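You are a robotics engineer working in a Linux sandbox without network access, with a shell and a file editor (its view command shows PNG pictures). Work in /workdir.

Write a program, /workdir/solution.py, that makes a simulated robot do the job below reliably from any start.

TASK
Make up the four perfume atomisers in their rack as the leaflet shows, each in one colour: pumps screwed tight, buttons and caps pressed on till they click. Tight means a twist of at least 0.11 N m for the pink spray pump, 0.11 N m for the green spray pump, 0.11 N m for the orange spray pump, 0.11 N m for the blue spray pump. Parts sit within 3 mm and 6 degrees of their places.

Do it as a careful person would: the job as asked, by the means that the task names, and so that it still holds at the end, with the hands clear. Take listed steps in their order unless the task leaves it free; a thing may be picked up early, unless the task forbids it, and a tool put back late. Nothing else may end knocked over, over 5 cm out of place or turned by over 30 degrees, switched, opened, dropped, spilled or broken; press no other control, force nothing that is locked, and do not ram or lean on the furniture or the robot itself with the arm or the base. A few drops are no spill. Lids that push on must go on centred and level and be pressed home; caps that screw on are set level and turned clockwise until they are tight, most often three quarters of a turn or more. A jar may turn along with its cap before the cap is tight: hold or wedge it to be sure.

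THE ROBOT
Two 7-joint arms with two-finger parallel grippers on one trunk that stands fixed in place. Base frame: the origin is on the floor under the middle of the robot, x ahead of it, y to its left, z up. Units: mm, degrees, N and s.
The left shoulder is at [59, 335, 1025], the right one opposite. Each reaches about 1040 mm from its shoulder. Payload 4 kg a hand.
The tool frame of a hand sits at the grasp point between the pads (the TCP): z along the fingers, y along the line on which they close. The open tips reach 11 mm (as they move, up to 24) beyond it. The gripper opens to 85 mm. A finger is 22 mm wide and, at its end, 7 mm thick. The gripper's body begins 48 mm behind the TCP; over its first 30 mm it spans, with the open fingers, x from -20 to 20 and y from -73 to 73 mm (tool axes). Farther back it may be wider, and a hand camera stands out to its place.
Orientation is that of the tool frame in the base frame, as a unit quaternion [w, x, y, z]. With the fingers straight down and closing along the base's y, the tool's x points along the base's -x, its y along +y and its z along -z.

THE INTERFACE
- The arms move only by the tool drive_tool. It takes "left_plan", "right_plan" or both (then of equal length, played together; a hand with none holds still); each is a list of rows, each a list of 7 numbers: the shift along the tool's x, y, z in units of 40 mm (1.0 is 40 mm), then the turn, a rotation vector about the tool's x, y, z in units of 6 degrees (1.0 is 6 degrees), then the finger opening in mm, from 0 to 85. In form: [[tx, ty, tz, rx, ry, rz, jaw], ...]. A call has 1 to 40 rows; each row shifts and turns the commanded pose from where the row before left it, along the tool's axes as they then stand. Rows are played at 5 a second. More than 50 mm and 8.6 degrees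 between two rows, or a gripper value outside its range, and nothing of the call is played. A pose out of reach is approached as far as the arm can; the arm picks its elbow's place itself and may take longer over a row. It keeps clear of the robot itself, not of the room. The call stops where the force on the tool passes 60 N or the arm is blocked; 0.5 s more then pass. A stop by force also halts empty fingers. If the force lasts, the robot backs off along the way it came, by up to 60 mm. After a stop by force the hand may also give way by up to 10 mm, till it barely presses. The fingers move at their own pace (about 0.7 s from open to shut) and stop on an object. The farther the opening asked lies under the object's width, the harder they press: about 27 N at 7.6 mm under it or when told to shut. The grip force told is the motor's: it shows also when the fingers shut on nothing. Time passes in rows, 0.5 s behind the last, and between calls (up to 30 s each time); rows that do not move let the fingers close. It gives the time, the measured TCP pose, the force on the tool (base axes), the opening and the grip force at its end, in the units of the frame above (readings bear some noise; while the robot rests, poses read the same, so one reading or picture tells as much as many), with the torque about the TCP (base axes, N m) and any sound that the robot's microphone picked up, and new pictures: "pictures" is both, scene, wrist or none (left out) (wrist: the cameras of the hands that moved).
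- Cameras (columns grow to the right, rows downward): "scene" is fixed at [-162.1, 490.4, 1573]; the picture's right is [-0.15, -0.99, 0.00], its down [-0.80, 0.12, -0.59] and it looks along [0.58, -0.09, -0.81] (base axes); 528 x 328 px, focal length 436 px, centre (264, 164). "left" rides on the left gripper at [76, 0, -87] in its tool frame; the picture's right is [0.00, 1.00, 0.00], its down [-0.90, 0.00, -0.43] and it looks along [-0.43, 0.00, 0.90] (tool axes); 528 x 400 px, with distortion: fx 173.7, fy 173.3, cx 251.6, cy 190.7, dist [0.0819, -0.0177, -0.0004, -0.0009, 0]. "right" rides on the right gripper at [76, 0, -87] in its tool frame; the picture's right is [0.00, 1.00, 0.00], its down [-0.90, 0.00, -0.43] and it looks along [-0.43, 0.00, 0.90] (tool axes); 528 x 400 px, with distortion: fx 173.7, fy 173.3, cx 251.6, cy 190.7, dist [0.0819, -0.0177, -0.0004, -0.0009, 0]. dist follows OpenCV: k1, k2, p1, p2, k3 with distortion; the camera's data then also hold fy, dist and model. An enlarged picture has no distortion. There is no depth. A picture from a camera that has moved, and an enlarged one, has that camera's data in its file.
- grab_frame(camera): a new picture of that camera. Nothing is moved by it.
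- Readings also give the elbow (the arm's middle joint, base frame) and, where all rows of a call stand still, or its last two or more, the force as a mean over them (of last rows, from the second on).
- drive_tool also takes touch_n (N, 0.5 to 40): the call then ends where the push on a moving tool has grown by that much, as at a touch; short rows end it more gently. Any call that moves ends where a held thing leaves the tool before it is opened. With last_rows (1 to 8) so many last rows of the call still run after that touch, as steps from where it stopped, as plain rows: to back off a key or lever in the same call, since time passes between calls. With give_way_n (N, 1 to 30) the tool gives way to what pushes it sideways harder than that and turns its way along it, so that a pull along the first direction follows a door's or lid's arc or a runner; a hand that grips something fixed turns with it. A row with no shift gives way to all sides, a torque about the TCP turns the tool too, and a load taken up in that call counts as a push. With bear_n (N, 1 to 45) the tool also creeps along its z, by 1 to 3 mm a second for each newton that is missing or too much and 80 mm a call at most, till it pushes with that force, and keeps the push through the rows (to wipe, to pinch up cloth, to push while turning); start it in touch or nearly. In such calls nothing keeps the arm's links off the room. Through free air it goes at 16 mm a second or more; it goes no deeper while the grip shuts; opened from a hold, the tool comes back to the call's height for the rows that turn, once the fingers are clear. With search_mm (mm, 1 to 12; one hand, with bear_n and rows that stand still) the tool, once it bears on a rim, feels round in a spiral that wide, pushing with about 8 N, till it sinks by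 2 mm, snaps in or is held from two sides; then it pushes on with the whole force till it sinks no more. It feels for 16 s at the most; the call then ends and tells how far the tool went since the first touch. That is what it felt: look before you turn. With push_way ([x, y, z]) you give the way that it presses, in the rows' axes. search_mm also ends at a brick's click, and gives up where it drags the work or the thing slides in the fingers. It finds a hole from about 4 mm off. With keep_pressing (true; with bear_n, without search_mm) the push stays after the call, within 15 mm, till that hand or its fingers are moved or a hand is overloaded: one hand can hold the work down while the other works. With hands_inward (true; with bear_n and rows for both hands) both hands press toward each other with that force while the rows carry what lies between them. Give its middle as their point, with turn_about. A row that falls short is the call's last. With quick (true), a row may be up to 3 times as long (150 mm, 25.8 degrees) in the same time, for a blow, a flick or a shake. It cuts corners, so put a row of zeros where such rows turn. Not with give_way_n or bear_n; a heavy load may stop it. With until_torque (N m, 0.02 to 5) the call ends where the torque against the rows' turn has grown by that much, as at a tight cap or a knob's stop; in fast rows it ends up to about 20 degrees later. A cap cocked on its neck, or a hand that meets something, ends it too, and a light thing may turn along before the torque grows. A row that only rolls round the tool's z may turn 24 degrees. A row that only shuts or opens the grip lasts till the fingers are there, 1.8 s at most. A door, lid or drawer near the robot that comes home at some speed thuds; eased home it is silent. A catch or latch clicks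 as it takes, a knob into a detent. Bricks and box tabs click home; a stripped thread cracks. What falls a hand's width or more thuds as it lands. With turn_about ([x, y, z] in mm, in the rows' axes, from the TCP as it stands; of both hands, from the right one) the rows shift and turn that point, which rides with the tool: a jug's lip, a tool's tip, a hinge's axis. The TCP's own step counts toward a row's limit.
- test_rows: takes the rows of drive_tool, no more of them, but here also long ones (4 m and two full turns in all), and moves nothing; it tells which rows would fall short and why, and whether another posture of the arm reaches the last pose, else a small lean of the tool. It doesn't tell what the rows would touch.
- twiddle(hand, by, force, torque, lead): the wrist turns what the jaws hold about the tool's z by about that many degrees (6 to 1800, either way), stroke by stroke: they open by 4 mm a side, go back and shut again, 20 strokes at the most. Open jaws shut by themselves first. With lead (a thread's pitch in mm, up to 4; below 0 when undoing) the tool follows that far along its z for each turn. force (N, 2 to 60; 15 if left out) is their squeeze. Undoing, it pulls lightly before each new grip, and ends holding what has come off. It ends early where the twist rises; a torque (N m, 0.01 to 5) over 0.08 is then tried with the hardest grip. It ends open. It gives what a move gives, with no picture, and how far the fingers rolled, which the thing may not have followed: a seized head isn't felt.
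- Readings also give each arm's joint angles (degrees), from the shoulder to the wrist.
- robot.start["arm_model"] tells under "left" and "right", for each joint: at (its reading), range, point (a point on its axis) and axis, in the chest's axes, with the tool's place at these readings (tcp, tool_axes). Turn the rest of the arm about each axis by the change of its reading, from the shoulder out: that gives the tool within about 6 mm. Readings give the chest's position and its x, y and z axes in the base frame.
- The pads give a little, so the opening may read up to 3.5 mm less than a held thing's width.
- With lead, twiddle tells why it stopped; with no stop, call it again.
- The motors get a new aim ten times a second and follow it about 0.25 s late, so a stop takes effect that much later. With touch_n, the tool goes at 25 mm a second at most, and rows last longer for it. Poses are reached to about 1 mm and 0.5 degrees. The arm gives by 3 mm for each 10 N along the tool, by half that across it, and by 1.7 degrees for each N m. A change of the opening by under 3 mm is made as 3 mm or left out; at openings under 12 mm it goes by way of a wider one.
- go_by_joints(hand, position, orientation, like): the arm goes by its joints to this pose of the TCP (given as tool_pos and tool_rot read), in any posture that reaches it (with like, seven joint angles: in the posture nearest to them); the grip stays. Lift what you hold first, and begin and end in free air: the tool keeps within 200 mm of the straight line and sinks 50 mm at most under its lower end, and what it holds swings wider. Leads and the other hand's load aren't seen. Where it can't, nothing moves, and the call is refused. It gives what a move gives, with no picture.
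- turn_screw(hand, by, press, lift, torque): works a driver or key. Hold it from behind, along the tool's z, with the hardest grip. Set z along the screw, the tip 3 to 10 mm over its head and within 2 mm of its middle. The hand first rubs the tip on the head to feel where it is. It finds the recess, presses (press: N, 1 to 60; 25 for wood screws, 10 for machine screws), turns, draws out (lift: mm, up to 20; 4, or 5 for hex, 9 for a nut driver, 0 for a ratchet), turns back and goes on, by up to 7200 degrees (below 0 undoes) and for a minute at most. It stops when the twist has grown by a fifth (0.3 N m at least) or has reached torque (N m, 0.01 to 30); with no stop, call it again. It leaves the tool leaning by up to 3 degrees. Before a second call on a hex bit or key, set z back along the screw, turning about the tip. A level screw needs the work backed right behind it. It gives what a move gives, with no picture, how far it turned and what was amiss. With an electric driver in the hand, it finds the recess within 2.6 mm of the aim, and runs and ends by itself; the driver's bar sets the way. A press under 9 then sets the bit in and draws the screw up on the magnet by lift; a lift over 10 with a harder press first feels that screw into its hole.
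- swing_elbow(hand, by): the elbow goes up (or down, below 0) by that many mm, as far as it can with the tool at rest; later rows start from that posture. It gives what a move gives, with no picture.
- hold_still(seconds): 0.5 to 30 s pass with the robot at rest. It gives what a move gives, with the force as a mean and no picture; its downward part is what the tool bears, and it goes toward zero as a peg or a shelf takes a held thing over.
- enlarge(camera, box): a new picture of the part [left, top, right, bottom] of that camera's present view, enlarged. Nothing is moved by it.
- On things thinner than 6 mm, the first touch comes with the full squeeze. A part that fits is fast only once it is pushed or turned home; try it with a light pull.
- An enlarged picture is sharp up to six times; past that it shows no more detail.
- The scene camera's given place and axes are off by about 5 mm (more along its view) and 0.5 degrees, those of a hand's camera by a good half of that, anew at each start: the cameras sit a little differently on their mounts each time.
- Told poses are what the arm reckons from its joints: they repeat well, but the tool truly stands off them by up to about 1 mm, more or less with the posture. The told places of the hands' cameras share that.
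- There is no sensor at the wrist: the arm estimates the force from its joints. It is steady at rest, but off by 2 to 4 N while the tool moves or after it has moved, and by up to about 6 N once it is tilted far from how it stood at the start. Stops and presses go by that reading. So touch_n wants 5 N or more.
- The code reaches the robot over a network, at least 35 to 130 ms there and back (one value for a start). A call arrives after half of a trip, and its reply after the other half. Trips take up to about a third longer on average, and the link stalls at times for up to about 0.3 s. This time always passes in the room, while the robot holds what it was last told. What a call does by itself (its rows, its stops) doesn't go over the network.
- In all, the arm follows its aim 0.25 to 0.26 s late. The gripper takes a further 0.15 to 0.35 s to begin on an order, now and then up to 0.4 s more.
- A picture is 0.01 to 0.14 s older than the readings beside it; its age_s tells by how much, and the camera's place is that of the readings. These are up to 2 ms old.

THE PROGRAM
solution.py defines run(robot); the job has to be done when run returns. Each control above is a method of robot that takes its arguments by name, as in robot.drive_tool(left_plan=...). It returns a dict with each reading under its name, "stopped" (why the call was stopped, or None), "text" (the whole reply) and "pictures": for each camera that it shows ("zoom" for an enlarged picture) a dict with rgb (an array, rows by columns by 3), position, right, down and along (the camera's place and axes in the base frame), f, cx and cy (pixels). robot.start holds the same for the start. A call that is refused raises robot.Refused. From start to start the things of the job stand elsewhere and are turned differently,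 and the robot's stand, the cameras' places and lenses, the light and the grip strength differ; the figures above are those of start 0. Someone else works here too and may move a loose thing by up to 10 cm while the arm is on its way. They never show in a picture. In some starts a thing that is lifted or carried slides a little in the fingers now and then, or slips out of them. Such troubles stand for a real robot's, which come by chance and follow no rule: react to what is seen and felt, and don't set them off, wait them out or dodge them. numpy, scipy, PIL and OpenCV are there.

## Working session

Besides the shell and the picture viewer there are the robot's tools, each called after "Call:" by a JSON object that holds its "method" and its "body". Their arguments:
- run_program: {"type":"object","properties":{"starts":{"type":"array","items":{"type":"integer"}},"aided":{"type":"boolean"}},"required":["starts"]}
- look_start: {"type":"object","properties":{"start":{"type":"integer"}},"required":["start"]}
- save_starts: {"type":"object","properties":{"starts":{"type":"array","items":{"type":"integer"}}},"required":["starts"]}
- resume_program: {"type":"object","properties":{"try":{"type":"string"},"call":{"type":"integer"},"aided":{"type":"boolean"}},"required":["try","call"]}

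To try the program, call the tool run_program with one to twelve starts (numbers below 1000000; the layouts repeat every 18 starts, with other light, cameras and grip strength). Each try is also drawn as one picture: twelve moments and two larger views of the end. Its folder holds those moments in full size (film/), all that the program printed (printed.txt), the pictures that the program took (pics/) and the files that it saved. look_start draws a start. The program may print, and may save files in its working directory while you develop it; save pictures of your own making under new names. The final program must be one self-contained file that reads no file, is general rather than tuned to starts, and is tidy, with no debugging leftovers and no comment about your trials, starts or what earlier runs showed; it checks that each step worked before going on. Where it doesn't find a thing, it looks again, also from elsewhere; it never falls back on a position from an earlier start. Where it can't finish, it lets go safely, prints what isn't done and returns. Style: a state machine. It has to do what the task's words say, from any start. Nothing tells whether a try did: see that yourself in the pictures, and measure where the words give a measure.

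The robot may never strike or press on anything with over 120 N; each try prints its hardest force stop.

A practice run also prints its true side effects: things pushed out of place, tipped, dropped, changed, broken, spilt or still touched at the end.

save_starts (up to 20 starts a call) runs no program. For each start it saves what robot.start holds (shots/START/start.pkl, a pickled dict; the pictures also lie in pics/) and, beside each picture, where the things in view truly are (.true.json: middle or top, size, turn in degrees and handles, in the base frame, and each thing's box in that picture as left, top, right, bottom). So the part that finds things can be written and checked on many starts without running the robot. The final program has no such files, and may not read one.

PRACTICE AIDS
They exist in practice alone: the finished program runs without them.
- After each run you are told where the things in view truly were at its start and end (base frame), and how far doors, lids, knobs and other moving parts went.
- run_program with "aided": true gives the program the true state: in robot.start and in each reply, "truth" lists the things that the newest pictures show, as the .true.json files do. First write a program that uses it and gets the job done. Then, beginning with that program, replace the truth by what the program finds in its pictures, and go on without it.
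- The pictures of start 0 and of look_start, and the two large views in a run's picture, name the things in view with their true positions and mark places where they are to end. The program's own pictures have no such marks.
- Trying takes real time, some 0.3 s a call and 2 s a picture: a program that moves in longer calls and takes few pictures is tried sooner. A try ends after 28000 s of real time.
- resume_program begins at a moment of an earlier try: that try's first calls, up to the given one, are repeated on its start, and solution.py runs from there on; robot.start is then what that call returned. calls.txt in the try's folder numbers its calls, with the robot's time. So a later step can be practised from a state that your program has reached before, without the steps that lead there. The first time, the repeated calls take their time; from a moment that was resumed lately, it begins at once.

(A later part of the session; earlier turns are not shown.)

```bash
cd /workdir; grep -l "until_torque\|twidd" runs/*/out.txt runs/*/printed.txt; for r in 011_start2 010_start2; do echo $r; grep -n "" runs/$r/out.txt | sed -e 's/ q \[[^]]*\]//' | cut -c1-200 | tail -90; done
```

```text
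runs/010_start16/out.txt
runs/011_start11/out.txt
runs/011_start2/out.txt
runs/013_start16/out.txt
runs/013_start2/out.txt
runs/015_start0/out.txt
runs/015_start1/out.txt
runs/015_start2/out.txt
runs/015_start3/out.txt
011_start2
1:like [-12.1   20.57   0.    95.87  -4.13  48.95  14.41]
2:  #1 go_by l n0 t=7.1 p [559.9 419.8 979.9] e [ 110.8  321.4 -105.2] F [ 1.  -1.7 -0.7] T [0.16 0.05 0.1 ] g 85.1 0.1  
3:  #2 hold_ l n0 t=8.2 p [559.8 419.6 980.1] e [-0.2 -0.4  0.1] F [ 0.9 -1.7 -0.5] T [0.16 0.05 0.12] g 85.1 0.0 {'seconds': 0.5} 
4:  #3 pic1 fing
5:cam None
6:like [-12.1   20.58  -0.    95.86  -4.13  48.96  14.41]
7:  #4 go_by r n0 t=15.1 p [ 560.2 -419.9  979.7] e [ 168.6 -177.8 -131. ] F [-1.3 -0.7  1.5] T [ 0.11 -0.11 -0.07] g 85.1 0.2  
8:  #5 hold_ r n0 t=16.1 p [ 560.2 -419.7  980. ] e [0.2 0.3 0. ] F [-1.2 -0.8  1.5] T [ 0.13 -0.1  -0.07] g 85.1 0.1 {'seconds': 0.5} 
9:  #6 pic2 fing
10:cam [ 1.39  0.3  -1.31]
11:green
12:  #7 drive r n11 t=19.0 p [720.1 -19.3 894.7] e [-0.01  0.12 -0.75] F [-1.5 -0.9 -0.6] T [ 0.08 -0.56 -0.05] g 85.1 0.1  
13:  #8 hold_ r n0 t=20.1 p [720.4 -19.3 895.6] e [0.29 0.12 0.15] F [-0.6 -0.5 -0.5] T [ 0.02 -0.44 -0.14] g 85.1 0.1 {'seconds': 0.5} 
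14:FREE lean 15
15:  #9 drive r n5 t=21.6 p [722.1 -21.1 895.9] e [0.17 0.49 0.45] F [-0.7 -0.5  1.3] T [ 0.18 -0.01 -0.11] g 85.1 0.0  
16:  #10 hold_ r n0 t=22.7 p [722.1 -21.6 895.5] e [ 0.17 -0.01  0.05] F [-0.2 -0.3  1.4] T [ 0.19  0.07 -0.08] g 85.1 0.1 {'seconds': 0.5} 
17:  #11 drive r n20 t=27.2 p [720.2 -16.5 895.6] e [0.09 0.08 0.15] F [ 0.  -0.9  0.9] T [ 0.13 -0.12 -0.25] g 85.1 0.1  
18:  #12 hold_ r n0 t=28.3 p [720.3 -16.6 895.5] e [ 0.19 -0.02  0.05] F [-0.2 -0.9  0.9] T [ 0.13 -0.14 -0.25] g 85.1 0.1 {'seconds': 0.5} 
19:  #13 drive r n5 t=30.1 p [720.1 -19.7 895.5] e [-0.01 -0.28  0.05] F [-1.1 -1.3  1.6] T [ 0.05 -0.28 -0.18] g 85.1 0.0  
20:  #14 hold_ r n0 t=31.2 p [720.2 -19.8 895.4] e [ 0.09 -0.38 -0.05] F [-1.  -1.4  1.4] T [ 0.07 -0.27 -0.17] g 85.1 0.0 {'seconds': 0.5} 
21:  #15 drive r n5 t=32.7 p [721.8 -21.6 895.2] e [-0.13 -0.01 -0.25] F [-0.2 -0.9  1.3] T [ 0.12 -0.1  -0.16] g 85.1 0.1  
22:  #16 hold_ r n0 t=33.8 p [721.5 -21.6 895.4] e [-0.43 -0.01 -0.05] F [ 0.1 -0.7  1.1] T [ 0.09 -0.04 -0.16] g 85.1 0.0 {'seconds': 0.5} 
23:  #17 drive r n20 t=34.9 p [721.4 -22.1 895.2] e [ 1.29 -5.52 -0.25] F [ 0.4 -1.7  1.3] T [0.29 0.06 0.06] g 85.1 0.1 {'until_torque': 0.05} ['stopped in row 3 (right hand): the torque grew by the 
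24:  #18 hold_ r n0 t=36.0 p [721.4 -22.3 895.4] e [ 0.  -0.2  0.2] F [ 0.5 -2.   1.3] T [0.32 0.05 0.05] g 85.1 0.0 {'seconds': 0.5} 
25:  #19 drive r n5 t=37.5 p [719.4 -18.4 895.1] e [-0.71  1.02 -0.35] F [-0.6 -1.3 -0.4] T [ 0.34 -0.24 -0.16] g 85.1 0.0  
26:  #20 hold_ r n0 t=38.6 p [720.1 -19.7 895.3] e [-0.01 -0.28 -0.15] F [-0.9 -2.5 -0.3] T [ 0.48 -0.24 -0.22] g 85.1 0.0 {'seconds': 0.5} 
27:  #21 drive r n5 t=40.2 p [722.2 -21.9 895.8] e [ 0.27 -0.31  0.35] F [-0.5 -0.7  1.3] T [ 0.07 -0.02  0.02] g 85.1 0.1  
28:  #22 hold_ r n0 t=41.2 p [722.2 -22.3 895.7] e [ 0.27 -0.71  0.25] F [ 0.  -0.2  1.4] T [-0.05  0.06 -0.02] g 85.1 0.1 {'seconds': 0.5} 
29:  #23 drive r n20 t=45.8 p [719.3 -16.9 895.7] e [-0.81 -0.32  0.25] F [ 0.  -0.7 -0.6] T [ 0.36  0.04 -0.11] g 85.1 0.1 {'until_torque': 0.12} 
30:  #24 hold_ r n0 t=46.9 p [719.3 -16.9 895.5] e [-0.81 -0.32  0.05] F [-0.3 -0.6 -0.6] T [ 0.38  0.02 -0.11] g 85.1 0.0 {'seconds': 0.5} 
31:  #25 drive r n5 t=48.6 p [720.  -19.8 896.2] e [-0.11 -0.38  0.75] F [-0.5 -0.8  1. ] T [ 0.12 -0.12 -0.04] g 85.1 0.2  
32:  #26 hold_ r n0 t=49.6 p [720.1 -19.8 895.6] e [-0.01 -0.38  0.15] F [-0.6 -0.6  1. ] T [ 0.1  -0.12 -0.04] g 85.1 0.1 {'seconds': 0.5} 
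33:  #27 drive r n5 t=51.2 p [722.  -22.5 895.9] e [ 0.07 -0.91  0.45] F [ 0.1 -1.1  0.6] T [ 0.34  0.   -0.1 ] g 85.1 0.1  
34:  #28 hold_ r n0 t=52.2 p [721.8 -22.5 895.5] e [-0.13 -0.91  0.05] F [-0.6 -1.3  0.8] T [ 0.36 -0.09 -0.1 ] g 85.1 0.1 {'seconds': 0.5} 
35:  #29 drive r n20 t=57.7 p [719.1 -17.4 894.8] e [-1.01 -0.82 -0.65] F [-1.7 -0.2 -0.3] T [ 0.05 -0.16 -0.13] g 85.1 0.0 {'until_torque': 0.2} 
36:  #30 hold_ r n0 t=58.8 p [719.1 -17.3 895.7] e [-1.01 -0.72  0.25] F [-0.7 -0.3  0.3] T [ 0.08 -0.06 -0.17] g 85.1 0.1 {'seconds': 0.5} 
37:  #31 drive r n5 t=60.5 p [719.6 -19.9 895.8] e [-0.51 -0.48  0.35] F [0.  1.5 1.2] T [-0.14  0.09 -0.27] g 85.1 0.1  
38:  #32 hold_ r n0 t=61.5 p [719.7 -20.  895.6] e [-0.41 -0.58  0.15] F [-0.1  1.5  1.1] T [-0.14  0.08 -0.27] g 85.1 0.2 {'seconds': 0.5} 
39:  #33 drive r n5 t=63.1 p [721.4 -22.1 896. ] e [-0.53 -0.51  0.55] F [-0.5 -1.4  1.5] T [ 0.   -0.22 -0.26] g 85.1 0.0  
40:  #34 hold_ r n0 t=64.2 p [721.3 -22.4 895.7] e [-0.63 -0.81  0.25] F [-0.5 -1.6  1.4] T [ 0.   -0.21 -0.25] g 85.1 0.1 {'seconds': 0.5} 
41:  #35 drive r n20 t=66.7 p [719.3 -19.9 895.3] e [-0.81 -3.32 -0.15] F [-1.4 -1.   0.7] T [ 0.23 -0.19 -0.24] g 85.1 0.1 {'until_torque': 0.12} ['stopped in row 10 (right hand): the torque grew by 
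42:  #36 hold_ r n0 t=67.7 p [719.2 -20.2 894.9] e [-0.1 -0.3 -0.4] F [-1.4 -1.   0.6] T [ 0.24 -0.19 -0.24] g 85.1 0.0 {'seconds': 0.5} 
43:  #37 drive r n1 t=68.5 p [719.7 -18.9 894.7] e [-0.41  0.52 -0.75] F [ 0.2 -1.2  1.2] T [ 0.3   0.07 -0.18] g 85.1 0.0  
44:  #38 hold_ r n0 t=69.6 p [719.9 -19.3 894.8] e [-0.21  0.12 -0.65] F [ 0.2 -1.1  1.2] T [ 0.29  0.07 -0.18] g 85.1 0.0 {'seconds': 0.5} 
45:small rows
46:  #39 drive r n40 t=78.1 p [718.4 -15.5 895.4] e [-1.71 -0.08 -0.05] F [-1.7  0.   0.2] T [ 0.09 -0.22 -0.2 ] g 85.1 0.1  
47:  #40 hold_ r n0 t=79.2 p [718.4 -15.5 895.3] e [-1.71 -0.08 -0.15] F [-1.7  0.   0.3] T [ 0.09 -0.21 -0.19] g 85.1 0.1 {'seconds': 0.5} 
48:  #41 drive r n1 t=80.0 p [718.3 -19.2 895.2] e [-1.81  0.22 -0.25] F [-0.1 -0.4  0.6] T [ 0.1   0.04 -0.2 ] g 85.1 0.0  
49:  #42 hold_ r n0 t=81.0 p [718.2 -19.2 895.1] e [-1.91  0.22 -0.35] F [ 0.  -0.4  0.6] T [ 0.11  0.07 -0.2 ] g 85.1 0.1 {'seconds': 0.5} 
50:  #43 drive r n5 t=82.6 p [ 721.3 -201.1  895. ] e [-2.7 -1.1 -1. ] F [-1.  -0.9  1. ] T [ 0.35 -0.18 -0.07] g 85.1 0.1  
51:  #44 hold_ r n0 t=83.6 p [ 721.7 -200.7  895.4] e [-2.3 -0.7 -0.6] F [-1.4 -1.6  1.7] T [ 0.43 -0.26 -0.08] g 85.1 0.0 {'seconds': 0.5} 
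52:  #45 drive r n1 t=84.4 p [ 724.  -199.   895.8] e [ 0.   1.  -0.2] F [-1.1 -1.6  0.2] T [ 0.34 -0.2  -0.11] g 85.1 0.1  
53:  #46 hold_ r n0 t=85.5 p [ 724.1 -199.2  896. ] e [0.1 0.8 0. ] F [-1.1 -1.6  0.3] T [ 0.33 -0.2  -0.11] g 85.1 0.1 {'seconds': 0.5} 
54:FREE lean 0
55:  #47 drive r n5 t=87.0 p [ 724.5 -199.6  896.2] e [0.5 0.4 0.2] F [-0.7 -0.2  1.2] T [-0.02 -0.18  0.03] g 85.1 0.0  
56:  #48 hold_ r n0 t=88.1 p [ 724.5 -199.6  896.2] e [0.5 0.4 0.2] F [-0.6 -0.2  1.1] T [-0.02 -0.16  0.02] g 85.1 0.0 {'seconds': 0.5} 
57:  #49 drive r n20 t=92.6 p [ 724.3 -199.6  895.8] e [ 0.3  0.4 -0.2] F [-0.5 -0.3  1.9] T [ 0.04  0.02 -0.17] g 85.1 0.1  
58:  #50 hold_ r n0 t=93.7 p [ 724.3 -199.8  895.8] e [ 0.3  0.2 -0.2] F [-0.5 -0.3  1.9] T [ 0.04  0.02 -0.18] g 85.1 0.2 {'seconds': 0.5} 
59:  #51 drive r n5 t=95.3 p [ 724.2 -199.7  896.1] e [0.2 0.3 0.1] F [-0.3  0.7  1.4] T [-0.03 -0.04 -0.16] g 85.1 0.1  
60:  #52 hold_ r n0 t=96.3 p [ 724.2 -199.7  896. ] e [0.2 0.3 0. ] F [-0.3  0.6  1.5] T [-0.02 -0.03 -0.15] g 85.1 0.1 {'seconds': 0.5} 
61:  #53 drive r n5 t=98.0 p [ 724.5 -199.6  896.1] e [0.5 0.4 0.1] F [0.1 0.9 0.8] T [-0.11  0.02 -0.14] g 85.1 0.1  
62:  #54 hold_ r n0 t=99.0 p [ 724.3 -199.6  895.8] e [ 0.3  0.4 -0.2] F [-0.4  0.3  1.4] T [ 0.09  0.   -0.18] g 85.1 0.1 {'seconds': 0.5} 
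63:  #55 drive r n20 t=100.4 p [ 724.7 -199.2  895.8] e [ 0.7  0.8 -0.2] F [-0.8  0.6 -0.8] T [ 0.14 -0.22 -0.12] g 85.1 0.1 {'until_torque': 0.05} ['stopped in row 4 (right hand): the torque grew by 
64:  #56 hold_ r n0 t=101.5 p [ 724.6 -199.3  895.6] e [-0.1 -0.1 -0.2] F [-0.9  0.7 -0.8] T [ 0.12 -0.23 -0.12] g 85.1 0.1 {'seconds': 0.5} 
65:  #57 drive r n4 t=102.8 p [ 724.  -200.6  895.7] e [ 0.  -0.6 -0.3] F [-0.5  0.4  1.8] T [-0.14 -0.23 -0.07] g 85.1 0.0  
66:  #58 hold_ r n0 t=103.9 p [ 724.1 -200.6  895.7] e [ 0.1 -0.6 -0.3] F [-0.1  0.4  1.7] T [-0.16 -0.17 -0.07] g 85.1 0.0 {'seconds': 0.5} 
67:  #59 drive r n5 t=105.5 p [ 724.1 -200.9  896. ] e [ 0.1 -0.9  0. ] F [-0.9  0.1  1. ] T [-0.16 -0.19 -0.28] g 85.1 0.0  
68:  #60 hold_ r n0 t=106.5 p [ 723.8 -201.1  895.6] e [-0.2 -1.1 -0.4] F [-1.2  0.1  1.5] T [-0.09 -0.26 -0.26] g 85.1 0.0 {'seconds': 0.5} 
69:  #61 drive r n20 t=109.2 p [ 724.  -200.7  896.2] e [ 0.  -0.7  0.2] F [-0.1 -0.5  1.5] T [ 0.15 -0.03 -0.06] g 85.1 0.1 {'until_torque': 0.12} ['stopped in row 9 (right hand): the torque grew by 
70:  #62 hold_ r n0 t=110.3 p [ 724.  -200.8  896.2] e [ 0.  -0.1  0. ] F [ 0.  -0.5  1.5] T [ 0.16 -0.03 -0.06] g 85.1 0.1 {'seconds': 0.5} 
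71:  #63 drive r n1 t=111.0 p [ 724.2 -199.1  894.8] e [ 0.2  0.9 -1.2] F [-2.   0.6  1.1] T [ 0.04 -0.43  0.05] g 85.1 0.1  
72:  #64 hold_ r n0 t=112.1 p [ 724.6 -199.9  895.8] e [ 0.6  0.1 -0.2] F [-1.3  0.6  1. ] T [ 0.08 -0.32 -0.02] g 85.1 0.1 {'seconds': 0.5} 
73:  #65 drive r n5 t=113.7 p [ 724.2 -200.1  895.3] e [ 0.2 -0.1 -0.7] F [ 0.  -0.7 -0.2] T [ 0.16 -0.01 -0.13] g 85.1 0.0  
74:  #66 hold_ r n0 t=114.7 p [ 724.3 -200.   895.8] e [ 0.3  0.  -0.2] F [ 0.4 -0.6  0.1] T [ 0.14  0.03 -0.14] g 85.1 0.1 {'seconds': 0.5} 
75:  #67 drive r n20 t=119.7 p [ 723.7 -199.8  895.8] e [-0.3  0.2 -0.2] F [ 0.3 -1.4 -0.1] T [ 0.24 -0.03 -0.3 ] g 85.1 0.1 {'until_torque': 0.2} 
76:  #68 hold_ r n0 t=120.7 p [ 723.7 -199.8  895.5] e [-0.3  0.2 -0.5] F [ 0.4 -1.4  0. ] T [ 0.24 -0.02 -0.31] g 85.1 0.0 {'seconds': 0.5} 
77:  #69 drive r n5 t=122.3 p [ 724.4 -200.6  895.9] e [ 0.4 -0.6 -0.1] F [-0.9 -1.2  1. ] T [ 0.16 -0.15 -0.31] g 85.1 0.0  
78:  #70 hold_ r n0 t=123.3 p [ 724.3 -200.4  895.8] e [ 0.3 -0.4 -0.2] F [-0.9 -1.2  1. ] T [ 0.15 -0.15 -0.31] g 85.1 0.0 {'seconds': 0.5} 
79:  #71 drive r n5 t=124.9 p [ 724.5 -200.1  896. ] e [ 0.5 -0.1  0. ] F [-0.7  1.5  0.3] T [-0.18 -0.16 -0.35] g 85.1 0.0  
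80:  #72 hold_ r n0 t=126.0 p [ 724.4 -199.5  895.2] e [ 0.4  0.5 -0.8] F [-0.4  1.4  0.9] T [-0.13 -0.13 -0.35] g 85.1 0.1 {'seconds': 0.5} 
81:  #73 drive r n20 t=127.1 p [ 724.5 -199.8  895.1] e [ 0.5  0.2 -0.9] F [0.4 0.2 2.2] T [ 0.22  0.11 -0.25] g 85.1 0.0 {'until_torque': 0.12} ['stopped in row 3 (right hand): the torque grew by the
82:  #74 hold_ r n0 t=128.2 p [ 724.5 -199.9  895.2] e [ 0.  -0.1  0.1] F [0.5 0.2 2.1] T [ 0.22  0.12 -0.25] g 85.1 0.1 {'seconds': 0.5} 
83:  #75 drive r n5 t=129.8 p [ 724.  -199.9  896.2] e [0.  0.1 0.2] F [ 0.  -0.9  0.8] T [ 0.15 -0.04 -0.34] g 85.1 0.1  
84:  #76 hold_ r n0 t=130.8 p [ 724.1 -200.3  895.9] e [ 0.1 -0.3 -0.1] F [ 0.  -0.8  0.7] T [ 0.13 -0.05 -0.34] g 85.1 0.0 {'seconds': 0.5} 
85:small rows
86:  #77 drive r n40 t=139.4 p [ 722.6 -196.3  895.9] e [-1.4 -0.3 -0.1] F [ 0.5 -0.3  1.5] T [-0.06 -0.04 -0.26] g 85.1 0.1  
87:  #78 hold_ r n0 t=140.4 p [ 722.6 -196.3  896. ] e [-1.4 -0.3  0. ] F [ 0.5 -0.2  1.5] T [-0.07 -0.05 -0.26] g 85.1 0.0 {'seconds': 0.5} 
88:  #79 drive r n1 t=141.2 p [ 722.6 -200.1  895.9] e [-1.4 -0.1 -0.1] F [ 0.   0.7 -0.2] T [-0.14  0.2  -0.29] g 85.1 0.1  
89:  #80 hold_ r n0 t=142.3 p [ 722.5 -199.9  895.9] e [-1.5  0.1 -0.1] F [-0.2  0.7 -0.1] T [-0.14  0.17 -0.28] g 85.1 0.2 {'seconds': 0.5} 
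90:  #81 twidd r n0 t=145.8 p [ 722.1 -200.4  896.4] e [-1.9 -0.4  0.4] F [-0.7 -0.1 -0.4] T [ 0.   -0.03 -0.38] g 0.0 27.0 {'by': 90, 'force': 15, 'torque': 0.15, 'lead': 2} ['fingers rolled: 0.0', '
010_start2
285:  #223 pic21 st
286:  #224 drive r n1 t=300.6 p [723.3 -15.9 884.9] e [3.   0.54 7.04] F [ 1.2 -0.8 -1.6] T [ 0.18  0.04 -0.04] g 33.9 0.0  
287:  #225 drive r n11 t=303.4 p [725.4 -20.8 892.1] e [2.31 0.55 7.2 ] F [-1.4 -0.8  1.6] T [ 0.29 -0.38 -0.2 ] g 33.9 0.2  
288:  #226 hold_ r n0 t=304.4 p [725.5 -21.1 892.1] e [2.41 0.25 7.2 ] F [-1.4 -1.1  1.5] T [ 0.33 -0.37 -0.19] g 33.9 0.0 {'seconds': 0.5} 
289:  #227 drive r n1 t=305.6 p [725.5 -21.1 892.1] e [2.41 0.25 7.2 ] F [-1.3 -1.1  1.5] T [ 0.32 -0.36 -0.2 ] g 0.0 25.9  
290:  #228 hold_ r n0 t=306.6 p [725.5 -21.  892.1] e [2.41 0.35 7.2 ] F [-1.4 -1.   1.5] T [ 0.32 -0.38 -0.2 ] g 0.0 27.1 {'seconds': 0.5} 
291:  #229 drive r n4 t=308.2 p [724.6 -20.2 892.2] e [2.59 0.56 7.39] F [-1.3 -0.6  0.7] T [ 0.13 -0.42 -0.22] g 0.0 26.5  
292:  #230 hold_ r n0 t=309.2 p [724.7 -20.3 891.5] e [2.69 0.46 6.69] F [-1.3 -0.8  0.4] T [ 0.12 -0.42 -0.18] g 0.0 26.1 {'seconds': 0.5} 
293:STEP 10 16 [ 4.27 -1.3  36.9 ] T [0.12, -0.42, -0.18] F [-1.3 -0.8  0.4] 
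294:  #231 drive r n4 t=310.6 p [723.7 -19.5 892.3] e [2.56 0.41 7.58] F [-0.6  0.2  0.1] T [-0.09 -0.2  -0.21] g 0.0 26.7  
295:  #232 hold_ r n0 t=311.6 p [723.9 -19.6 892.3] e [2.76 0.31 7.58] F [-0.7  0.4  0.2] T [-0.12 -0.21 -0.22] g 0.0 26.5 {'seconds': 0.5} 
296:STEP 10 32 [ 3.47 -0.6  37.7 ] T [-0.12, -0.21, -0.22] F [-0.7  0.4  0.2] 
297:  #233 drive r n4 t=313.1 p [723.6 -18.  892.5] e [3.06 0.85 7.87] F [-0.1 -0.1 -0.3] T [ 0.06 -0.23 -0.22] g 0.0 26.7  
298:  #234 hold_ r n0 t=314.1 p [723.2 -17.8 892. ] e [2.66 1.05 7.37] F [-0.3 -0.1 -0.2] T [ 0.07 -0.29 -0.23] g 0.0 26.9 {'seconds': 0.5} 
299:STEP 10 48 [ 2.77  1.2  37.4 ] T [0.07, -0.29, -0.23] F [-0.3 -0.1 -0.2] 
300:  #235 drive r n4 t=315.5 p [722.9 -17.  891.8] e [2.65 0.66 7.26] F [-1.5  0.1  0. ] T [ 0.12 -0.21 -0.15] g 0.0 26.9  
301:  #236 hold_ r n0 t=316.5 p [722.9 -16.7 891.6] e [2.65 0.96 7.06] F [-1.3  0.   0. ] T [ 0.12 -0.19 -0.16] g 0.0 26.9 {'seconds': 0.5} 
302:STEP 10 64 [ 2.47  2.3  37.  ] T [0.12, -0.19, -0.16] F [-1.3  0.   0. ] 
303:  #237 drive r n4 t=317.9 p [723.4 -14.9 892.1] e [3.1  1.54 7.64] F [-0.4  0.2 -0.3] T [ 0.04 -0.04 -0.21] g 0.0 26.7  
304:  #238 hold_ r n0 t=319.0 p [723.4 -15.  891.9] e [3.1  1.44 7.44] F [-0.5  0.2 -0.4] T [ 0.04 -0.05 -0.2 ] g 0.0 26.6 {'seconds': 0.5} 
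305:STEP 10 80 [ 2.97  4.   37.3 ] T [0.04, -0.05, -0.2] F [-0.5  0.2 -0.4] 
306:  #239 pic22 st
307:  #240 drive r n1 t=320.2 p [723.3 -15.  891.9] e [3.   1.44 7.44] F [-0.5  0.3 -0.4] T [ 0.03 -0.04 -0.21] g 33.9 0.1  
308:  #241 drive r n11 t=323.1 p [726.1 -20.9 899.4] e [3.01 0.45 7.5 ] F [-0.4 -1.8  0.4] T [ 0.32 -0.03 -0.16] g 33.9 0.1  
309:  #242 hold_ r n0 t=324.2 p [726.  -21.1 899.7] e [2.91 0.25 7.8 ] F [ 0.  -1.8  0.4] T [ 0.31  0.02 -0.17] g 33.9 0.2 {'seconds': 0.5} 
310:  #243 drive r n1 t=325.3 p [726.1 -21.2 899.7] e [3.01 0.15 7.8 ] F [-0.1 -1.8  0.3] T [ 0.31  0.02 -0.18] g 0.0 27.0  
311:  #244 hold_ r n0 t=326.4 p [726.  -21.2 899.7] e [2.91 0.15 7.8 ] F [-0.1 -1.7  0.4] T [ 0.3   0.01 -0.17] g 0.0 26.4 {'seconds': 0.5} 
312:  #245 drive r n4 t=327.8 p [724.9 -20.  900.2] e [2.89 0.76 8.39] F [-0.3 -1.6  0.2] T [ 0.29  0.   -0.21] g 0.0 26.1  
313:  #246 hold_ r n0 t=328.8 p [725.4 -20.1 899.4] e [3.39 0.66 7.59] F [ 0.5 -1.4  0.8] T [ 0.24  0.11 -0.06] g 0.0 27.0 {'seconds': 0.5} 
314:STEP 11 16 [ 4.97 -1.1  44.8 ] T [0.24, 0.11, -0.06] F [ 0.5 -1.4  0.8] 
315:  #247 drive r n4 t=330.2 p [724.4 -19.1 900.1] e [3.26 0.81 8.38] F [-0.6 -0.3  1.4] T [ 0.04  0.01 -0.2 ] g 0.0 26.2  
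316:  #248 hold_ r n0 t=331.2 p [724.4 -19.3 899.9] e [3.26 0.61 8.18] F [-0.5 -0.2  1.3] T [ 0.04  0.02 -0.2 ] g 0.0 26.5 {'seconds': 0.5} 
317:STEP 11 32 [ 3.97 -0.3  45.3 ] T [0.04, 0.02, -0.2] F [-0.5 -0.2  1.3] 
318:  #249 drive r n4 t=332.6 p [723.6 -18.7 899.6] e [3.06 0.15 7.97] F [-0.7 -0.4 -0.1] T [-0.03 -0.19 -0.11] g 0.0 26.3  
319:  #250 hold_ r n0 t=333.6 p [723.5 -18.3 899.8] e [2.96 0.55 8.17] F [-0.4 -0.6 -0.2] T [ 0.   -0.14 -0.09] g 0.0 26.4 {'seconds': 0.5} 
320:STEP 11 48 [ 3.07  0.7  45.2 ] T [0.0, -0.14, -0.09] F [-0.4 -0.6 -0.2] 
321:  #251 drive r n4 t=335.1 p [723.7 -16.7 899.3] e [3.45 0.96 7.76] F [-0.3 -1.3 -0.3] T [ 0.38 -0.01 -0.15] g 0.0 26.7  
322:  #252 hold_ r n0 t=336.2 p [723.9 -16.9 899.4] e [3.65 0.76 7.86] F [-0.5 -1.5 -0.1] T [ 0.39 -0.02 -0.18] g 0.0 27.0 {'seconds': 0.5} 
323:STEP 11 64 [ 3.47  2.1  44.8 ] T [0.39, -0.02, -0.18] F [-0.5 -1.5 -0.1] 
324:  #253 drive r n4 t=337.5 p [723.3 -15.5 899.4] e [3.   0.94 7.94] F [ 0.  -0.9  1.2] T [ 0.16  0.14 -0.22] g 0.0 26.5  
325:  #254 hold_ r n0 t=338.6 p [723.6 -16.  899.3] e [3.3  0.44 7.84] F [ 0.  -1.   1.4] T [ 0.16  0.18 -0.2 ] g 0.0 26.3 {'seconds': 0.5} 
326:STEP 11 80 [ 3.17  3.   44.7 ] T [0.16, 0.18, -0.2] F [ 0.  -1.   1.4] 
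327:  #255 pic23 st
328:  #256 drive r n1 t=340.0 p [723.6 -16.  899.4] e [3.3  0.44 7.94] F [ 0.  -1.   1.5] T [ 0.16  0.18 -0.2 ] g 33.9 0.1  
329:  #257 drive r n11 t=342.8 p [726.3 -21.2 908.1] e [3.21 0.15 8.7 ] F [ 0.7 -0.7  0.8] T [ 0.04 -0.04  0.05] g 33.9 0.0  
330:  #258 hold_ r n0 t=343.8 p [726.5 -21.1 907.9] e [3.41 0.25 8.5 ] F [ 0.8 -1.4  0.8] T [0.12 0.05 0.06] g 33.9 0.0 {'seconds': 0.5} 
331:  #259 drive r n1 t=345.2 p [726.5 -21.1 907.9] e [3.41 0.25 8.5 ] F [ 0.7 -1.4  0.8] T [0.12 0.03 0.07] g 0.0 26.2  
332:  #260 hold_ r n0 t=346.3 p [726.5 -21.1 907.9] e [3.41 0.25 8.5 ] F [ 0.8 -1.4  0.8] T [0.12 0.05 0.06] g 0.0 26.5 {'seconds': 0.5} 
333:  #261 drive r n4 t=347.6 p [725.4 -20.7 908.4] e [3.39 0.06 9.09] F [-1.   0.3  2.3] T [-0.08 -0.09 -0.21] g 0.0 26.5  
334:  #262 hold_ r n0 t=348.7 p [725.4 -20.6 908.4] e [3.39 0.16 9.09] F [-1.   0.5  2.4] T [-0.1  -0.08 -0.22] g 0.0 26.3 {'seconds': 0.5} 
335:STEP 12 16 [ 4.97 -1.6  53.8 ] T [-0.1, -0.08, -0.22] F [-1.   0.5  2.4] 
336:  #263 drive r n4 t=350.1 p [724.8 -19.6 907.9] e [3.66 0.31 8.68] F [ 0.1 -1.   0.7] T [ 0.2   0.2  -0.22] g 0.0 27.0  
337:  #264 hold_ r n0 t=351.1 p [724.8 -19.5 907.7] e [3.66 0.41 8.48] F [ 0.1 -0.9  0.6] T [ 0.2   0.18 -0.22] g 0.0 26.6 {'seconds': 0.5} 
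338:STEP 12 32 [ 4.37 -0.5  53.1 ] T [0.2, 0.18, -0.22] F [ 0.1 -0.9  0.6] 
339:  #265 drive r n4 t=352.5 p [724.1 -18.5 907.7] e [3.56 0.35 8.57] F [-2.1 -0.6  0.5] T [ 0.08 -0.28 -0.19] g 0.0 26.5  
340:  #266 hold_ r n0 t=353.5 p [724.  -18.4 907.7] e [3.46 0.45 8.57] F [-2.2 -0.5  0.1] T [ 0.1  -0.29 -0.21] g 0.0 26.9 {'seconds': 0.5} 
341:STEP 12 48 [ 3.57  0.6  53.1 ] T [0.1, -0.29, -0.21] F [-2.2 -0.5  0.1] 
342:  #267 drive r n4 t=354.9 p [724.1 -17.  908.4] e [3.85 0.66 9.36] F [-0.2 -0.1  1.7] T [ 0.1   0.1  -0.15] g 0.0 26.3  
343:  #268 hold_ r n0 t=356.0 p [723.9 -16.8 908.4] e [3.65 0.86 9.36] F [-0.2 -0.1  1.6] T [ 0.1   0.09 -0.15] g 0.0 26.8 {'seconds': 0.5} 
344:STEP 12 64 [ 3.47  2.2  53.8 ] T [0.1, 0.09, -0.15] F [-0.2 -0.1  1.6] 
345:  #269 drive r n4 t=357.3 p [724.3 -15.4 907.6] e [4.   1.04 8.64] F [ 0.1 -1.6  0.9] T [ 0.32 -0.01 -0.05] g 0.0 26.0  
346:  #270 hold_ r n0 t=358.4 p [724.4 -15.8 907.7] e [4.1  0.64 8.74] F [ 0.1 -1.7  0.8] T [ 0.33 -0.01 -0.05] g 0.0 27.0 {'seconds': 0.5} 
347:STEP 12 80 [ 3.97  3.2  53.1 ] T [0.33, -0.01, -0.05] F [ 0.1 -1.7  0.8] 
348:  #271 pic24 st
349:  #272 drive r n1 t=359.8 p [724.4 -15.7 907.8] e [4.1  0.74 8.84] F [ 0.1 -1.6  0.8] T [ 0.31  0.   -0.05] g 33.9 0.0  
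350:  #273 drive r n11 t=362.6 p [726.7 -20.9 917.4] e [3.61 0.45 9.6 ] F [0.  0.2 1.5] T [-0.1  -0.13 -0.05] g 33.9 0.1  
351:  #274 hold_ r n0 t=363.6 p [726.5 -21.  916.9] e [3.41 0.35 9.1 ] F [-0.5 -0.6  1.5] T [-0.01 -0.18 -0.04] g 33.9 0.1 {'seconds': 0.5} 
352:  #275 drive r n1 t=365.0 p [726.5 -21.  917. ] e [3.41 0.35 9.2 ] F [-0.4 -0.8  1.5] T [ 0.01 -0.16 -0.04] g 0.0 26.3  
353:  #276 hold_ r n0 t=366.1 p [726.5 -21.  917. ] e [3.41 0.35 9.2 ] F [-0.5 -0.8  1.5] T [ 0.02 -0.18 -0.04] g 0.0 26.2 {'seconds': 0.5} 
354:  #277 drive r n4 t=367.4 p [725.  -20.5 916.9] e [2.99 0.26 9.19] F [-0.4 -0.1  0.7] T [-0.12 -0.15 -0.19] g 0.0 26.2  
355:  #278 hold_ r n0 t=368.5 p [725.2 -20.4 917.1] e [3.19 0.36 9.39] F [-0.4  0.1  0.7] T [-0.15 -0.14 -0.2 ] g 0.0 26.5 {'seconds': 0.5} 
356:STEP 13 16 [ 4.77 -1.4  62.5 ] T [-0.15, -0.14, -0.2] F [-0.4  0.1  0.7] 
357:  #279 drive r n4 t=370.0 p [724.7 -19.4 917.2] e [3.56 0.51 9.58] F [-0.3  0.5 -0.1] T [-0.04 -0.13 -0.21] g 0.0 26.5  
358:  #280 hold_ r n0 t=371.1 p [724.7 -19.4 916.7] e [3.56 0.51 9.08] F [-0.2  0.4  0.4] T [-0.05 -0.09 -0.21] g 0.0 26.8 {'seconds': 0.5} 
359:STEP 13 32 [ 4.27 -0.4  62.1 ] T [-0.05, -0.09, -0.21] F [-0.2  0.4  0.4] 
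360:  #281 drive r n4 t=372.4 p [724.2 -18.2 916.6] e [3.66 0.65 9.07] F [-1.3  0.4  0. ] T [ 0.   -0.29 -0.25] g 0.0 26.4  
361:  #282 hold_ r n0 t=373.5 p [724.  -18.  916.7] e [3.46 0.85 9.17] F [-1.5  0.   0.2] T [ 0.04 -0.31 -0.23] g 0.0 27.3 {'seconds': 0.5} 
362:STEP 13 48 [ 3.57  1.   62.1 ] T [0.04, -0.31, -0.23] F [-1.5  0.   0.2] 
363:  #283 drive r n4 t=374.8 p [724.2 -16.9 915.8] e [3.95 0.76 8.36] F [-1.9 -0.5  1. ] T [ 0.1  -0.32 -0.29] g 0.0 26.6  
364:  #284 hold_ r n0 t=375.9 p [724.3 -16.7 916.5] e [4.05 0.96 9.06] F [-1.1 -0.5  0.9] T [ 0.1  -0.24 -0.36] g 0.0 26.6 {'seconds': 0.5} 
365:STEP 13 64 [ 3.87  2.3  61.9 ] T [0.1, -0.24, -0.36] F [-1.1 -0.5  0.9] 
366:  #285 drive r n4 t=377.2 p [724.5 -16.  916. ] e [4.2  0.44 8.64] F [-0.8 -0.7 -0.6] T [ 0.25 -0.18 -0.24] g 0.0 26.6  
367:  #286 hold_ r n0 t=378.3 p [724.3 -15.6 917.1] e [4.   0.84 9.74] F [-1.2 -0.7 -0.4] T [ 0.25 -0.25 -0.29] g 0.0 26.7 {'seconds': 0.5} 
368:STEP 13 80 [ 3.87  3.4  62.5 ] T [0.25, -0.25, -0.29] F [-1.2 -0.7 -0.4] 
369:  #287 pic25 st
370:  #288 drive r n1 t=379.9 p [724.3 -15.6 916.8] e [4.   0.84 9.44] F [-1.1 -0.6 -0.4] T [ 0.25 -0.24 -0.29] g 45.1 0.0  
371:  #289 drive r n2 t=380.9 p [724.6 -15.8 966.4] e [4.3  0.64 9.04] F [ 0.4  0.8 -1.2] T [ 0.01  0.08 -0.25] g 45.1 0.1  
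372:  #290 hold_ r n0 t=382.0 p [724.6 -15.7 966.4] e [4.3  0.74 9.04] F [ 0.5  0.9 -0.4] T [-0.02  0.09 -0.28] g 45.1 0.1 {'seconds': 0.5} 
373:  #291 drive r n1 t=382.8 p [719.8 -16.4 957. ] e [-0.5   0.04 -0.36] F [-0.5 -0.5  0.2] T [ 0.16 -0.02 -0.08] g 45.1 0.0  
374:  #292 pic26 after
```

```bash
cd /workdir; for r in 013_start2; do echo $r; grep -n "" runs/$r/out.txt | sed -e 's/ q \[[^]]*\]//' -e 's/ e \[[^]]*\]//' | cut -c1-170 | awk 'NR>60' | tail -130; done
```

```text
013_start2
194:  #165 drive l n3 t=287.8 p [744.3 218.4 784. ] F [0.7 1.2 2.9] T [-0.29  0.03 -0.1 ] g 40.3 0.2  
195:  #166 hold_ l n0 t=288.8 p [744.2 218.4 783.9] F [0.8 1.  2.6] T [-0.26  0.05 -0.11] g 40.3 0.2 {'seconds': 0.5} 
196:  #167 drive l n1 t=290.2 p [744.2 218.9 784.8] F [0.5 2.1 2.7] T [-0.1   0.09  0.02] g 12.9 32.4  
197:  #168 hold_ l n0 t=291.3 p [744.2 218.8 784.8] F [0.5 2.  2.7] T [-0.08  0.08  0.02] g 12.9 32.8 {'seconds': 0.5} 
198:  #169 pic28 held
199:  #170 drive l n3 t=292.5 p [743.5 218.1 900.1] F [ 0.8  0.5 -0.3] T [-0.1   0.08 -0.06] g 12.9 32.8  
200:  #171 drive l n6 t=294.3 p [721.8 -15.6 900.1] F [ 1.   1.4 -0.5] T [-0.35  0.04 -0.14] g 12.9 32.9  
201:  #172 hold_ l n0 t=295.3 p [721.7 -16.2 900.2] F [1.1 1.5 0.2] T [-0.3   0.04 -0.12] g 12.9 32.7 {'seconds': 0.5} 
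202:  #173 drive l n1 t=296.2 p [721.4 -15.5 879.3] F [ 1.2  0.2 -1. ] T [-0.16  0.05 -0.04] g 12.9 32.8  
203:  #174 hold_ l n0 t=297.3 p [721.6 -15.6 879.7] F [ 1.   0.2 -0.6] T [-0.15  0.05 -0.1 ] g 12.9 32.9 {'seconds': 0.5} 
204:  #175 pic29 hover
205:TRUTH hover ([724.0, -17.0, 858.0], 162.0, 0, [853.0, 864.0]) [ 1.   0.2 -0.6] [-0.15, 0.05, -0.1]
206:  #176 drive l n1 t=298.1 p [721.5 -15.5 878.4] F [ 0.6  0.4 -0.4] T [-0.09  0.02 -0.19] g 12.9 33.1  
207:  #177 pic30 button 2 None
208:TRUTH button 2 None ([724.0, -17.0, 857.0], 162.0, 0, [851.0, 862.0]) [ 0.6  0.4 -0.4] [-0.09, 0.02, -0.19]
209:  #178 drive l n1 t=299.0 p [722.  -16.2 876. ] F [1.  0.6 0.1] T [-0.27  0.04 -0.09] g 12.9 32.7  
210:  #179 pic31 button 0 None
211:TRUTH button 0 None ([725.0, -18.0, 855.0], 162.0, 0, [849.0, 860.0]) [1.  0.6 0.1] [-0.27, 0.04, -0.09]
212:  #180 drive l n1 t=299.8 p [722.1 -16.5 875.5] F [0.3 0.5 1.6] T [-0.34 -0.01 -0.03] g 12.9 32.8  
213:  #181 pic32 button -2 None
214:TRUTH button -2 None ([725.0, -18.0, 854.0], 162.0, 0, [848.0, 859.0]) [0.3 0.5 1.6] [-0.34, -0.01, -0.03]
215:  #182 drive l n1 t=300.6 p [721.9 -16.2 872. ] F [0.  0.3 1.2] T [-0.22  0.05  0.02] g 12.9 33.0  
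216:  #183 pic33 button -4 None
217:TRUTH button -4 None ([724.0, -18.0, 850.0], 162.0, 0, [845.0, 856.0]) [0.  0.3 1.2] [-0.22, 0.05, 0.02]
218:  #184 drive l n1 t=301.5 p [722.  -16.7 871.3] F [-0.2  0.1  2.1] T [-0.23  0.05 -0.08] g 12.9 32.4  
219:  #185 pic34 button -6 None
220:TRUTH button -6 None ([725.0, -18.0, 850.0], 162.0, 0, [844.0, 855.0]) [-0.2  0.1  2.1] [-0.23, 0.05, -0.08]
221:  #186 drive l n1 t=302.3 p [722.1 -17.  871.1] F [-0.6  0.6  5.1] T [-0.3   0.09  0.01] g 12.9 33.0  
222:  #187 pic35 button -8 None
223:TRUTH button -8 None ([725.0, -18.0, 850.0], 162.0, 0, [844.0, 855.0]) [-0.6  0.6  5.1] [-0.3, 0.09, 0.01]
224:  #188 drive l n1 t=303.1 p [722.1 -17.  871. ] F [-0.7  0.5  6.2] T [-0.27  0.01  0.03] g 12.9 32.8  
225:  #189 pic36 button -10 None
226:TRUTH button -10 None ([725.0, -18.0, 850.0], 162.0, 0, [844.0, 855.0]) [-0.7  0.5  6.2] [-0.27, 0.01, 0.03]
227:  #190 drive l n1 t=304.0 p [722.1 -17.2 870.2] F [-2.   0.8  8.1] T [-0.25  0.09 -0.04] g 12.9 32.5  ['heard: snap']
228:  #191 pic37 button -12 None
229:TRUTH button -12 None ([725.0, -19.0, 849.0], 162.0, 0, [843.0, 854.0]) [-2.   0.8  8.1] [-0.25, 0.09, -0.04]
230:  #192 drive l n1 t=304.8 p [721.9 -17.4 870. ] F [-1.6  1.1  8.4] T [-0.17  0.13 -0.04] g 12.9 32.9  
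231:  #193 pic38 button -14 None
232:TRUTH button -14 None ([725.0, -19.0, 849.0], 162.0, 0, [843.0, 854.0]) [-1.6  1.1  8.4] [-0.17, 0.13, -0.04]
233:  #194 drive l n1 t=305.6 p [722.  -17.5 870. ] F [-2.2  1.5 10.3] T [-0.15  0.13 -0.03] g 12.9 32.4  
234:  #195 pic39 button -16 None
235:TRUTH button -16 None ([725.0, -19.0, 849.0], 162.0, 0, [843.0, 854.0]) [-2.2  1.5 10.3] [-0.15, 0.13, -0.03]
236:  #196 drive l n1 t=306.6 p [722.6 -17.8 870.2] F [-2.8  1.5 13.3] T [-0.14  0.19 -0.03] g 12.9 32.6  
237:  #197 pic40 button -18 None
238:TRUTH button -18 None ([725.0, -19.0, 849.0], 162.0, 0, [843.0, 854.0]) [-2.8  1.5 13.3] [-0.14, 0.19, -0.03]
239:  #198 drive l n1 t=307.4 p [722.8 -17.9 870.2] F [-3.1  1.9 15.4] T [-0.21  0.18 -0.09] g 12.9 32.4  
240:  #199 pic41 button -20 None
241:TRUTH button -20 None ([725.0, -19.0, 849.0], 162.0, 0, [843.0, 854.0]) [-3.1  1.9 15.4] [-0.21, 0.18, -0.09]
242:  #200 drive l n1 t=308.2 p [722.6 -17.6 870.4] F [0.1 0.8 0.9] T [-0.23  0.02  0.05] g 12.9 32.7  
243:  #201 drive l n1 t=309.4 p [722.7 -17.5 870.1] F [ 1.2  0.4 -0.7] T [-0.19 -0.01  0.02] g 44.8 0.2  
244:  #202 drive l n2 t=310.4 p [722.9 -17.3 920.1] F [0.9 0.1 0.3] T [ 0.06  0.18 -0.14] g 44.8 0.1  
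245:  #203 pic42 after
246:TRUTH after ([724.0, -19.0, 849.0], 162.0, 0, [843.0, 854.0]) [0.9 0.1 0.3] [0.06, 0.18, -0.14]
247:  #204 drive l n12 t=314.1 p [561.3 420.3 979.6] F [-0.1 -0.2  0.1] T [0.04 0.15 0.01] g 44.8 0.1  
248:  #205 hold_ l n0 t=315.2 p [561.3 420.4 979.6] F [ 0.  -0.2  0.1] T [0.03 0.17 0.  ] g 44.8 0.2 {'seconds': 0.5} 
249:  #206 drive r n11 t=318.7 p [685.3 -32.  914.2] F [-0.5 -0.5  1.6] T [ 0.11  0.11 -0.22] g 84.8 0.1  
250:  #207 hold_ r n0 t=319.8 p [685.2 -32.  914.8] F [-0.4 -0.4  1.6] T [ 0.1   0.1  -0.25] g 84.8 0.0 {'seconds': 0.5} 
251:  #208 pic43 pumptop
252:FIT pumptop [-1.56 -0.51  0.  ] yaw 0.0 support 0.28
253:  #209 drive r n8 t=322.8 p [ 567.7 -299.5  899.3] F [ 0.1 -1.  -0.5] T [ 0.22 -0.07 -0.05] g 84.8 0.0  
254:  #210 hold_ r n0 t=323.9 p [ 567.7 -299.3  899.5] F [ 0.1 -1.2 -0.6] T [ 0.23 -0.08 -0.04] g 84.8 0.0 {'seconds': 0.5} 
255:  #211 drive r n1 t=325.4 p [ 567.6 -299.5  860.7] F [-1.3 -0.4  0.5] T [ 0.09 -0.2  -0.13] g 84.8 0.0  
256:  #212 hold_ r n0 t=326.5 p [ 567.6 -299.5  860.8] F [-1.3 -0.5  0.4] T [ 0.1  -0.21 -0.12] g 84.8 0.1 {'seconds': 0.5} 
257:  #213 pic44 cap
258:FIT cap [0.85 1.55 0.  ] yaw -0.0 support 0.61
259:  #214 drive r n2 t=328.0 p [ 604.7 -298.6  838.1] F [-0.6 -1.2 -0.1] T [ 0.18 -0.1  -0.18] g 40.0 0.2  
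260:  #215 drive r n3 t=329.2 p [ 603.9 -298.8  793.4] F [-0.5 -0.3  0.5] T [ 0.03 -0.08 -0.13] g 40.0 0.1  
261:  #216 hold_ r n0 t=330.2 p [ 603.8 -298.7  793.1] F [-0.5 -0.2  0.5] T [ 0.   -0.09 -0.13] g 40.0 0.1 {'seconds': 0.5} 
262:  #217 drive r n1 t=331.6 p [ 603.8 -298.7  793.1] F [-0.5 -0.2  0.4] T [ 0.01 -0.09 -0.13] g 24.9 32.7  
263:  #218 hold_ r n0 t=332.7 p [ 603.8 -298.7  793.1] F [-0.5 -0.2  0.5] T [ 0.   -0.08 -0.13] g 24.9 33.1 {'seconds': 0.5} 
264:  #219 pic45 held
265:  #220 drive r n3 t=334.1 p [ 604.  -298.4  899.8] F [-1.3 -0.5 -1.9] T [ 0.32 -0.21 -0.05] g 24.9 33.1  
266:  #221 drive r n8 t=337.0 p [717.  -20.2 899.7] F [-0.5  0.1  1.4] T [-0.13 -0.09 -0.23] g 24.9 32.7  
267:  #222 hold_ r n0 t=338.0 p [716.9 -20.2 899.6] F [-0.4  0.1  1.4] T [-0.13 -0.08 -0.23] g 24.9 32.7 {'seconds': 0.5} 
268:  #223 drive r n1 t=339.5 p [717.3 -19.6 890.8] F [ 0.1 -1.4 -0.2] T [ 0.13 -0.07 -0.11] g 24.9 33.4  
269:  #224 hold_ r n0 t=340.6 p [717.3 -19.7 891.2] F [ 0.1 -1.4 -0.2] T [ 0.14 -0.07 -0.11] g 24.9 33.0 {'seconds': 0.5} 
270:  #225 pic46 hover
271:TRUTH hover ([722.0, -18.0, 870.0], -26.0, 0, [856.0, 883.0]) [ 0.1 -1.4 -0.2] [0.14, -0.07, -0.11]
272:  #226 drive r n1 t=341.4 p [717.5 -19.5 890. ] F [ 0.5 -1.8 -0.1] T [ 0.2   0.02 -0.05] g 24.9 32.7  
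273:  #227 pic47 cap 2 None
274:TRUTH cap 2 None ([722.0, -18.0, 868.0], -26.0, 0, [855.0, 882.0]) [ 0.5 -1.8 -0.1] [0.2, 0.02, -0.05]
275:  #228 drive r n1 t=342.3 p [717.5 -19.8 888.9] F [ 0.7 -1.2 -0.1] T [ 0.15  0.05 -0.04] g 24.9 33.1  
276:  #229 pic48 cap 0 None
277:TRUTH cap 0 None ([722.0, -18.0, 867.0], -26.0, 0, [853.0, 880.0]) [ 0.7 -1.2 -0.1] [0.15, 0.05, -0.04]
278:  #230 drive r n1 t=343.1 p [717.2 -19.6 886.6] F [ 1.  -1.4  0.1] T [ 0.16  0.07 -0.03] g 24.9 32.5  
279:  #231 pic49 cap -2 None
280:TRUTH cap -2 None ([722.0, -17.0, 864.0], -26.0, 0, [851.0, 878.0]) [ 1.  -1.4  0.1] [0.16, 0.07, -0.03]
281:  #232 drive r n1 t=343.9 p [717.2 -19.5 884.6] F [ 0.4 -2.1 -0.1] T [0.26 0.02 0.01] g 24.9 32.9  
282:  #233 pic50 cap -4 None
283:TRUTH cap -4 None ([722.0, -17.0, 863.0], -26.0, 0, [849.0, 877.0]) [ 0.4 -2.1 -0.1] [0.26, 0.02, 0.01]
284:  #234 drive r n1 t=344.8 p [717.1 -19.7 882.1] F [-0.3 -1.4 -0.1] T [ 0.17 -0.11 -0.02] g 24.9 32.9  
285:  #235 pic51 cap -6 None
286:TRUTH cap -6 None ([722.0, -17.0, 861.0], -26.0, 0, [847.0, 874.0]) [-0.3 -1.4 -0.1] [0.17, -0.11, -0.02]
287:  #236 drive r n1 t=345.6 p [717.2 -19.5 880. ] F [-0.6 -0.9 -0.9] T [ 0.2  -0.13 -0.1 ] g 24.9 32.7  
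288:  #237 pic52 cap -8 None
289:TRUTH cap -8 None ([722.0, -17.0, 858.0], -26.0, 0, [845.0, 872.0]) [-0.6 -0.9 -0.9] [0.2, -0.13, -0.1]
290:  #238 drive r n1 t=346.5 p [717.1 -19.6 878.3] F [ 0.2 -0.8 -1. ] T [ 0.12 -0.06 -0.11] g 24.9 32.8  
291:  #239 pic53 cap -10 None
292:TRUTH cap -10 None ([722.0, -17.0, 857.0], -26.0, 0, [843.0, 870.0]) [ 0.2 -0.8 -1. ] [0.12, -0.06, -0.11]
293:  #240 drive r n1 t=347.3 p [717.4 -19.4 876.2] F [-0.4 -0.5  0.1] T [ 0.14 -0.09 -0.13] g 24.9 32.9  
294:  #241 pic54 cap -12 None
295:TRUTH cap -12 None ([722.0, -17.0, 855.0], -26.0, 0, [841.0, 868.0]) [-0.4 -0.5  0.1] [0.14, -0.09, -0.13]
296:  #242 drive r n1 t=348.1 p [717.5 -19.3 876.1] F [-0.8 -0.7  2. ] T [ 0.13 -0.1  -0.14] g 24.9 32.8  
297:  #243 pic55 cap -14 None
298:TRUTH cap -14 None ([722.0, -17.0, 855.0], -26.0, 0, [841.0, 868.0]) [-0.8 -0.7  2. ] [0.13, -0.1, -0.14]
299:  #244 drive r n1 t=349.0 p [717.3 -19.4 876. ] F [-0.2 -0.7  3.6] T [ 0.17 -0.12 -0.12] g 24.9 33.0  
300:  #245 pic56 cap -16 None
301:TRUTH cap -16 None ([722.0, -17.0, 855.0], -26.0, 0, [841.0, 868.0]) [-0.2 -0.7  3.6] [0.17, -0.12, -0.12]
302:  #246 drive r n1 t=349.8 p [717.9 -19.1 876. ] F [-1.6 -1.4  5.8] T [ 0.07 -0.14 -0.14] g 24.9 32.8  
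303:  #247 pic57 cap -18 None
304:TRUTH cap -18 None ([723.0, -17.0, 854.0], -26.0, 0, [841.0, 868.0]) [-1.6 -1.4  5.8] [0.07, -0.14, -0.14]
305:  #248 drive r n1 t=350.6 p [718.1 -19.1 875.9] F [-1.9 -1.3  7.8] T [ 0.06 -0.15 -0.15] g 24.9 33.6  
306:  #249 pic58 cap -20 None
307:TRUTH cap -20 None ([723.0, -17.0, 854.0], -26.0, 0, [841.0, 868.0]) [-1.9 -1.3  7.8] [0.06, -0.15, -0.15]
308:  #250 drive r n1 t=351.5 p [718.3 -19.  875.8] F [-2.  -1.3  8.5] T [ 0.05 -0.16 -0.15] g 24.9 32.8  
309:  #251 pic59 cap -22 None
310:TRUTH cap -22 None ([723.0, -17.0, 854.0], -26.0, 0, [841.0, 868.0]) [-2.  -1.3  8.5] [0.05, -0.16, -0.15]
311:  #252 drive r n1 t=352.3 p [718.4 -18.9 875.6] F [-2.  -1.3  9.8] T [ 0.09 -0.22 -0.1 ] g 24.9 32.9  
312:  #253 pic60 cap -24 None
313:TRUTH cap -24 None ([723.0, -17.0, 854.0], -26.0, 1, [841.0, 868.0]) [-2.  -1.3  9.8] [0.09, -0.22, -0.1]
314:  #254 drive r n1 t=353.1 p [718.9 -19.  875.4] F [-2.6 -1.7 11.8] T [ 0.06 -0.21 -0.1 ] g 24.9 33.1  
315:  #255 pic61 cap -26 None
316:TRUTH cap -26 None ([724.0, -17.0, 854.0], -26.0, 1, [840.0, 868.0]) [-2.6 -1.7 11.8] [0.06, -0.21, -0.1]
317:  #256 drive r n1 t=354.0 p [718.9 -18.9 875.7] F [-1.2 -1.2  0.8] T [ 0.19 -0.17 -0.08] g 24.9 33.1  
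318:  #257 drive r n1 t=355.3 p [718.9 -18.8 874.8] F [-0.5 -0.9  0.5] T [ 0.1  -0.05 -0.14] g 44.8 0.1  
319:  #258 drive r n2 t=356.3 p [718.6 -18.9 925.6] F [-0.3 -0.4  0.4] T [-0.09  0.06 -0.3 ] g 44.8 0.0  
320:  #259 pic62 after
321:TRUTH after ([725.0, -19.0, 848.0], -26.0, 0, [835.0, 862.0]) [-0.3 -0.4  0.4] [-0.09, 0.06, -0.3]
322:  #260 drive r n11 t=359.1 p [ 559.7 -420.4  980. ] F [-0.6  0.3 -0.1] T [-0.02 -0.16 -0.36] g 44.8 0.0  
323:  #261 hold_ r n0 t=360.2 p [ 560.  -419.7  979.4] F [-0.9  0.7  0.1] T [-0.1  -0.17 -0.31] g 44.8 0.1 {'seconds': 0.5} 
```

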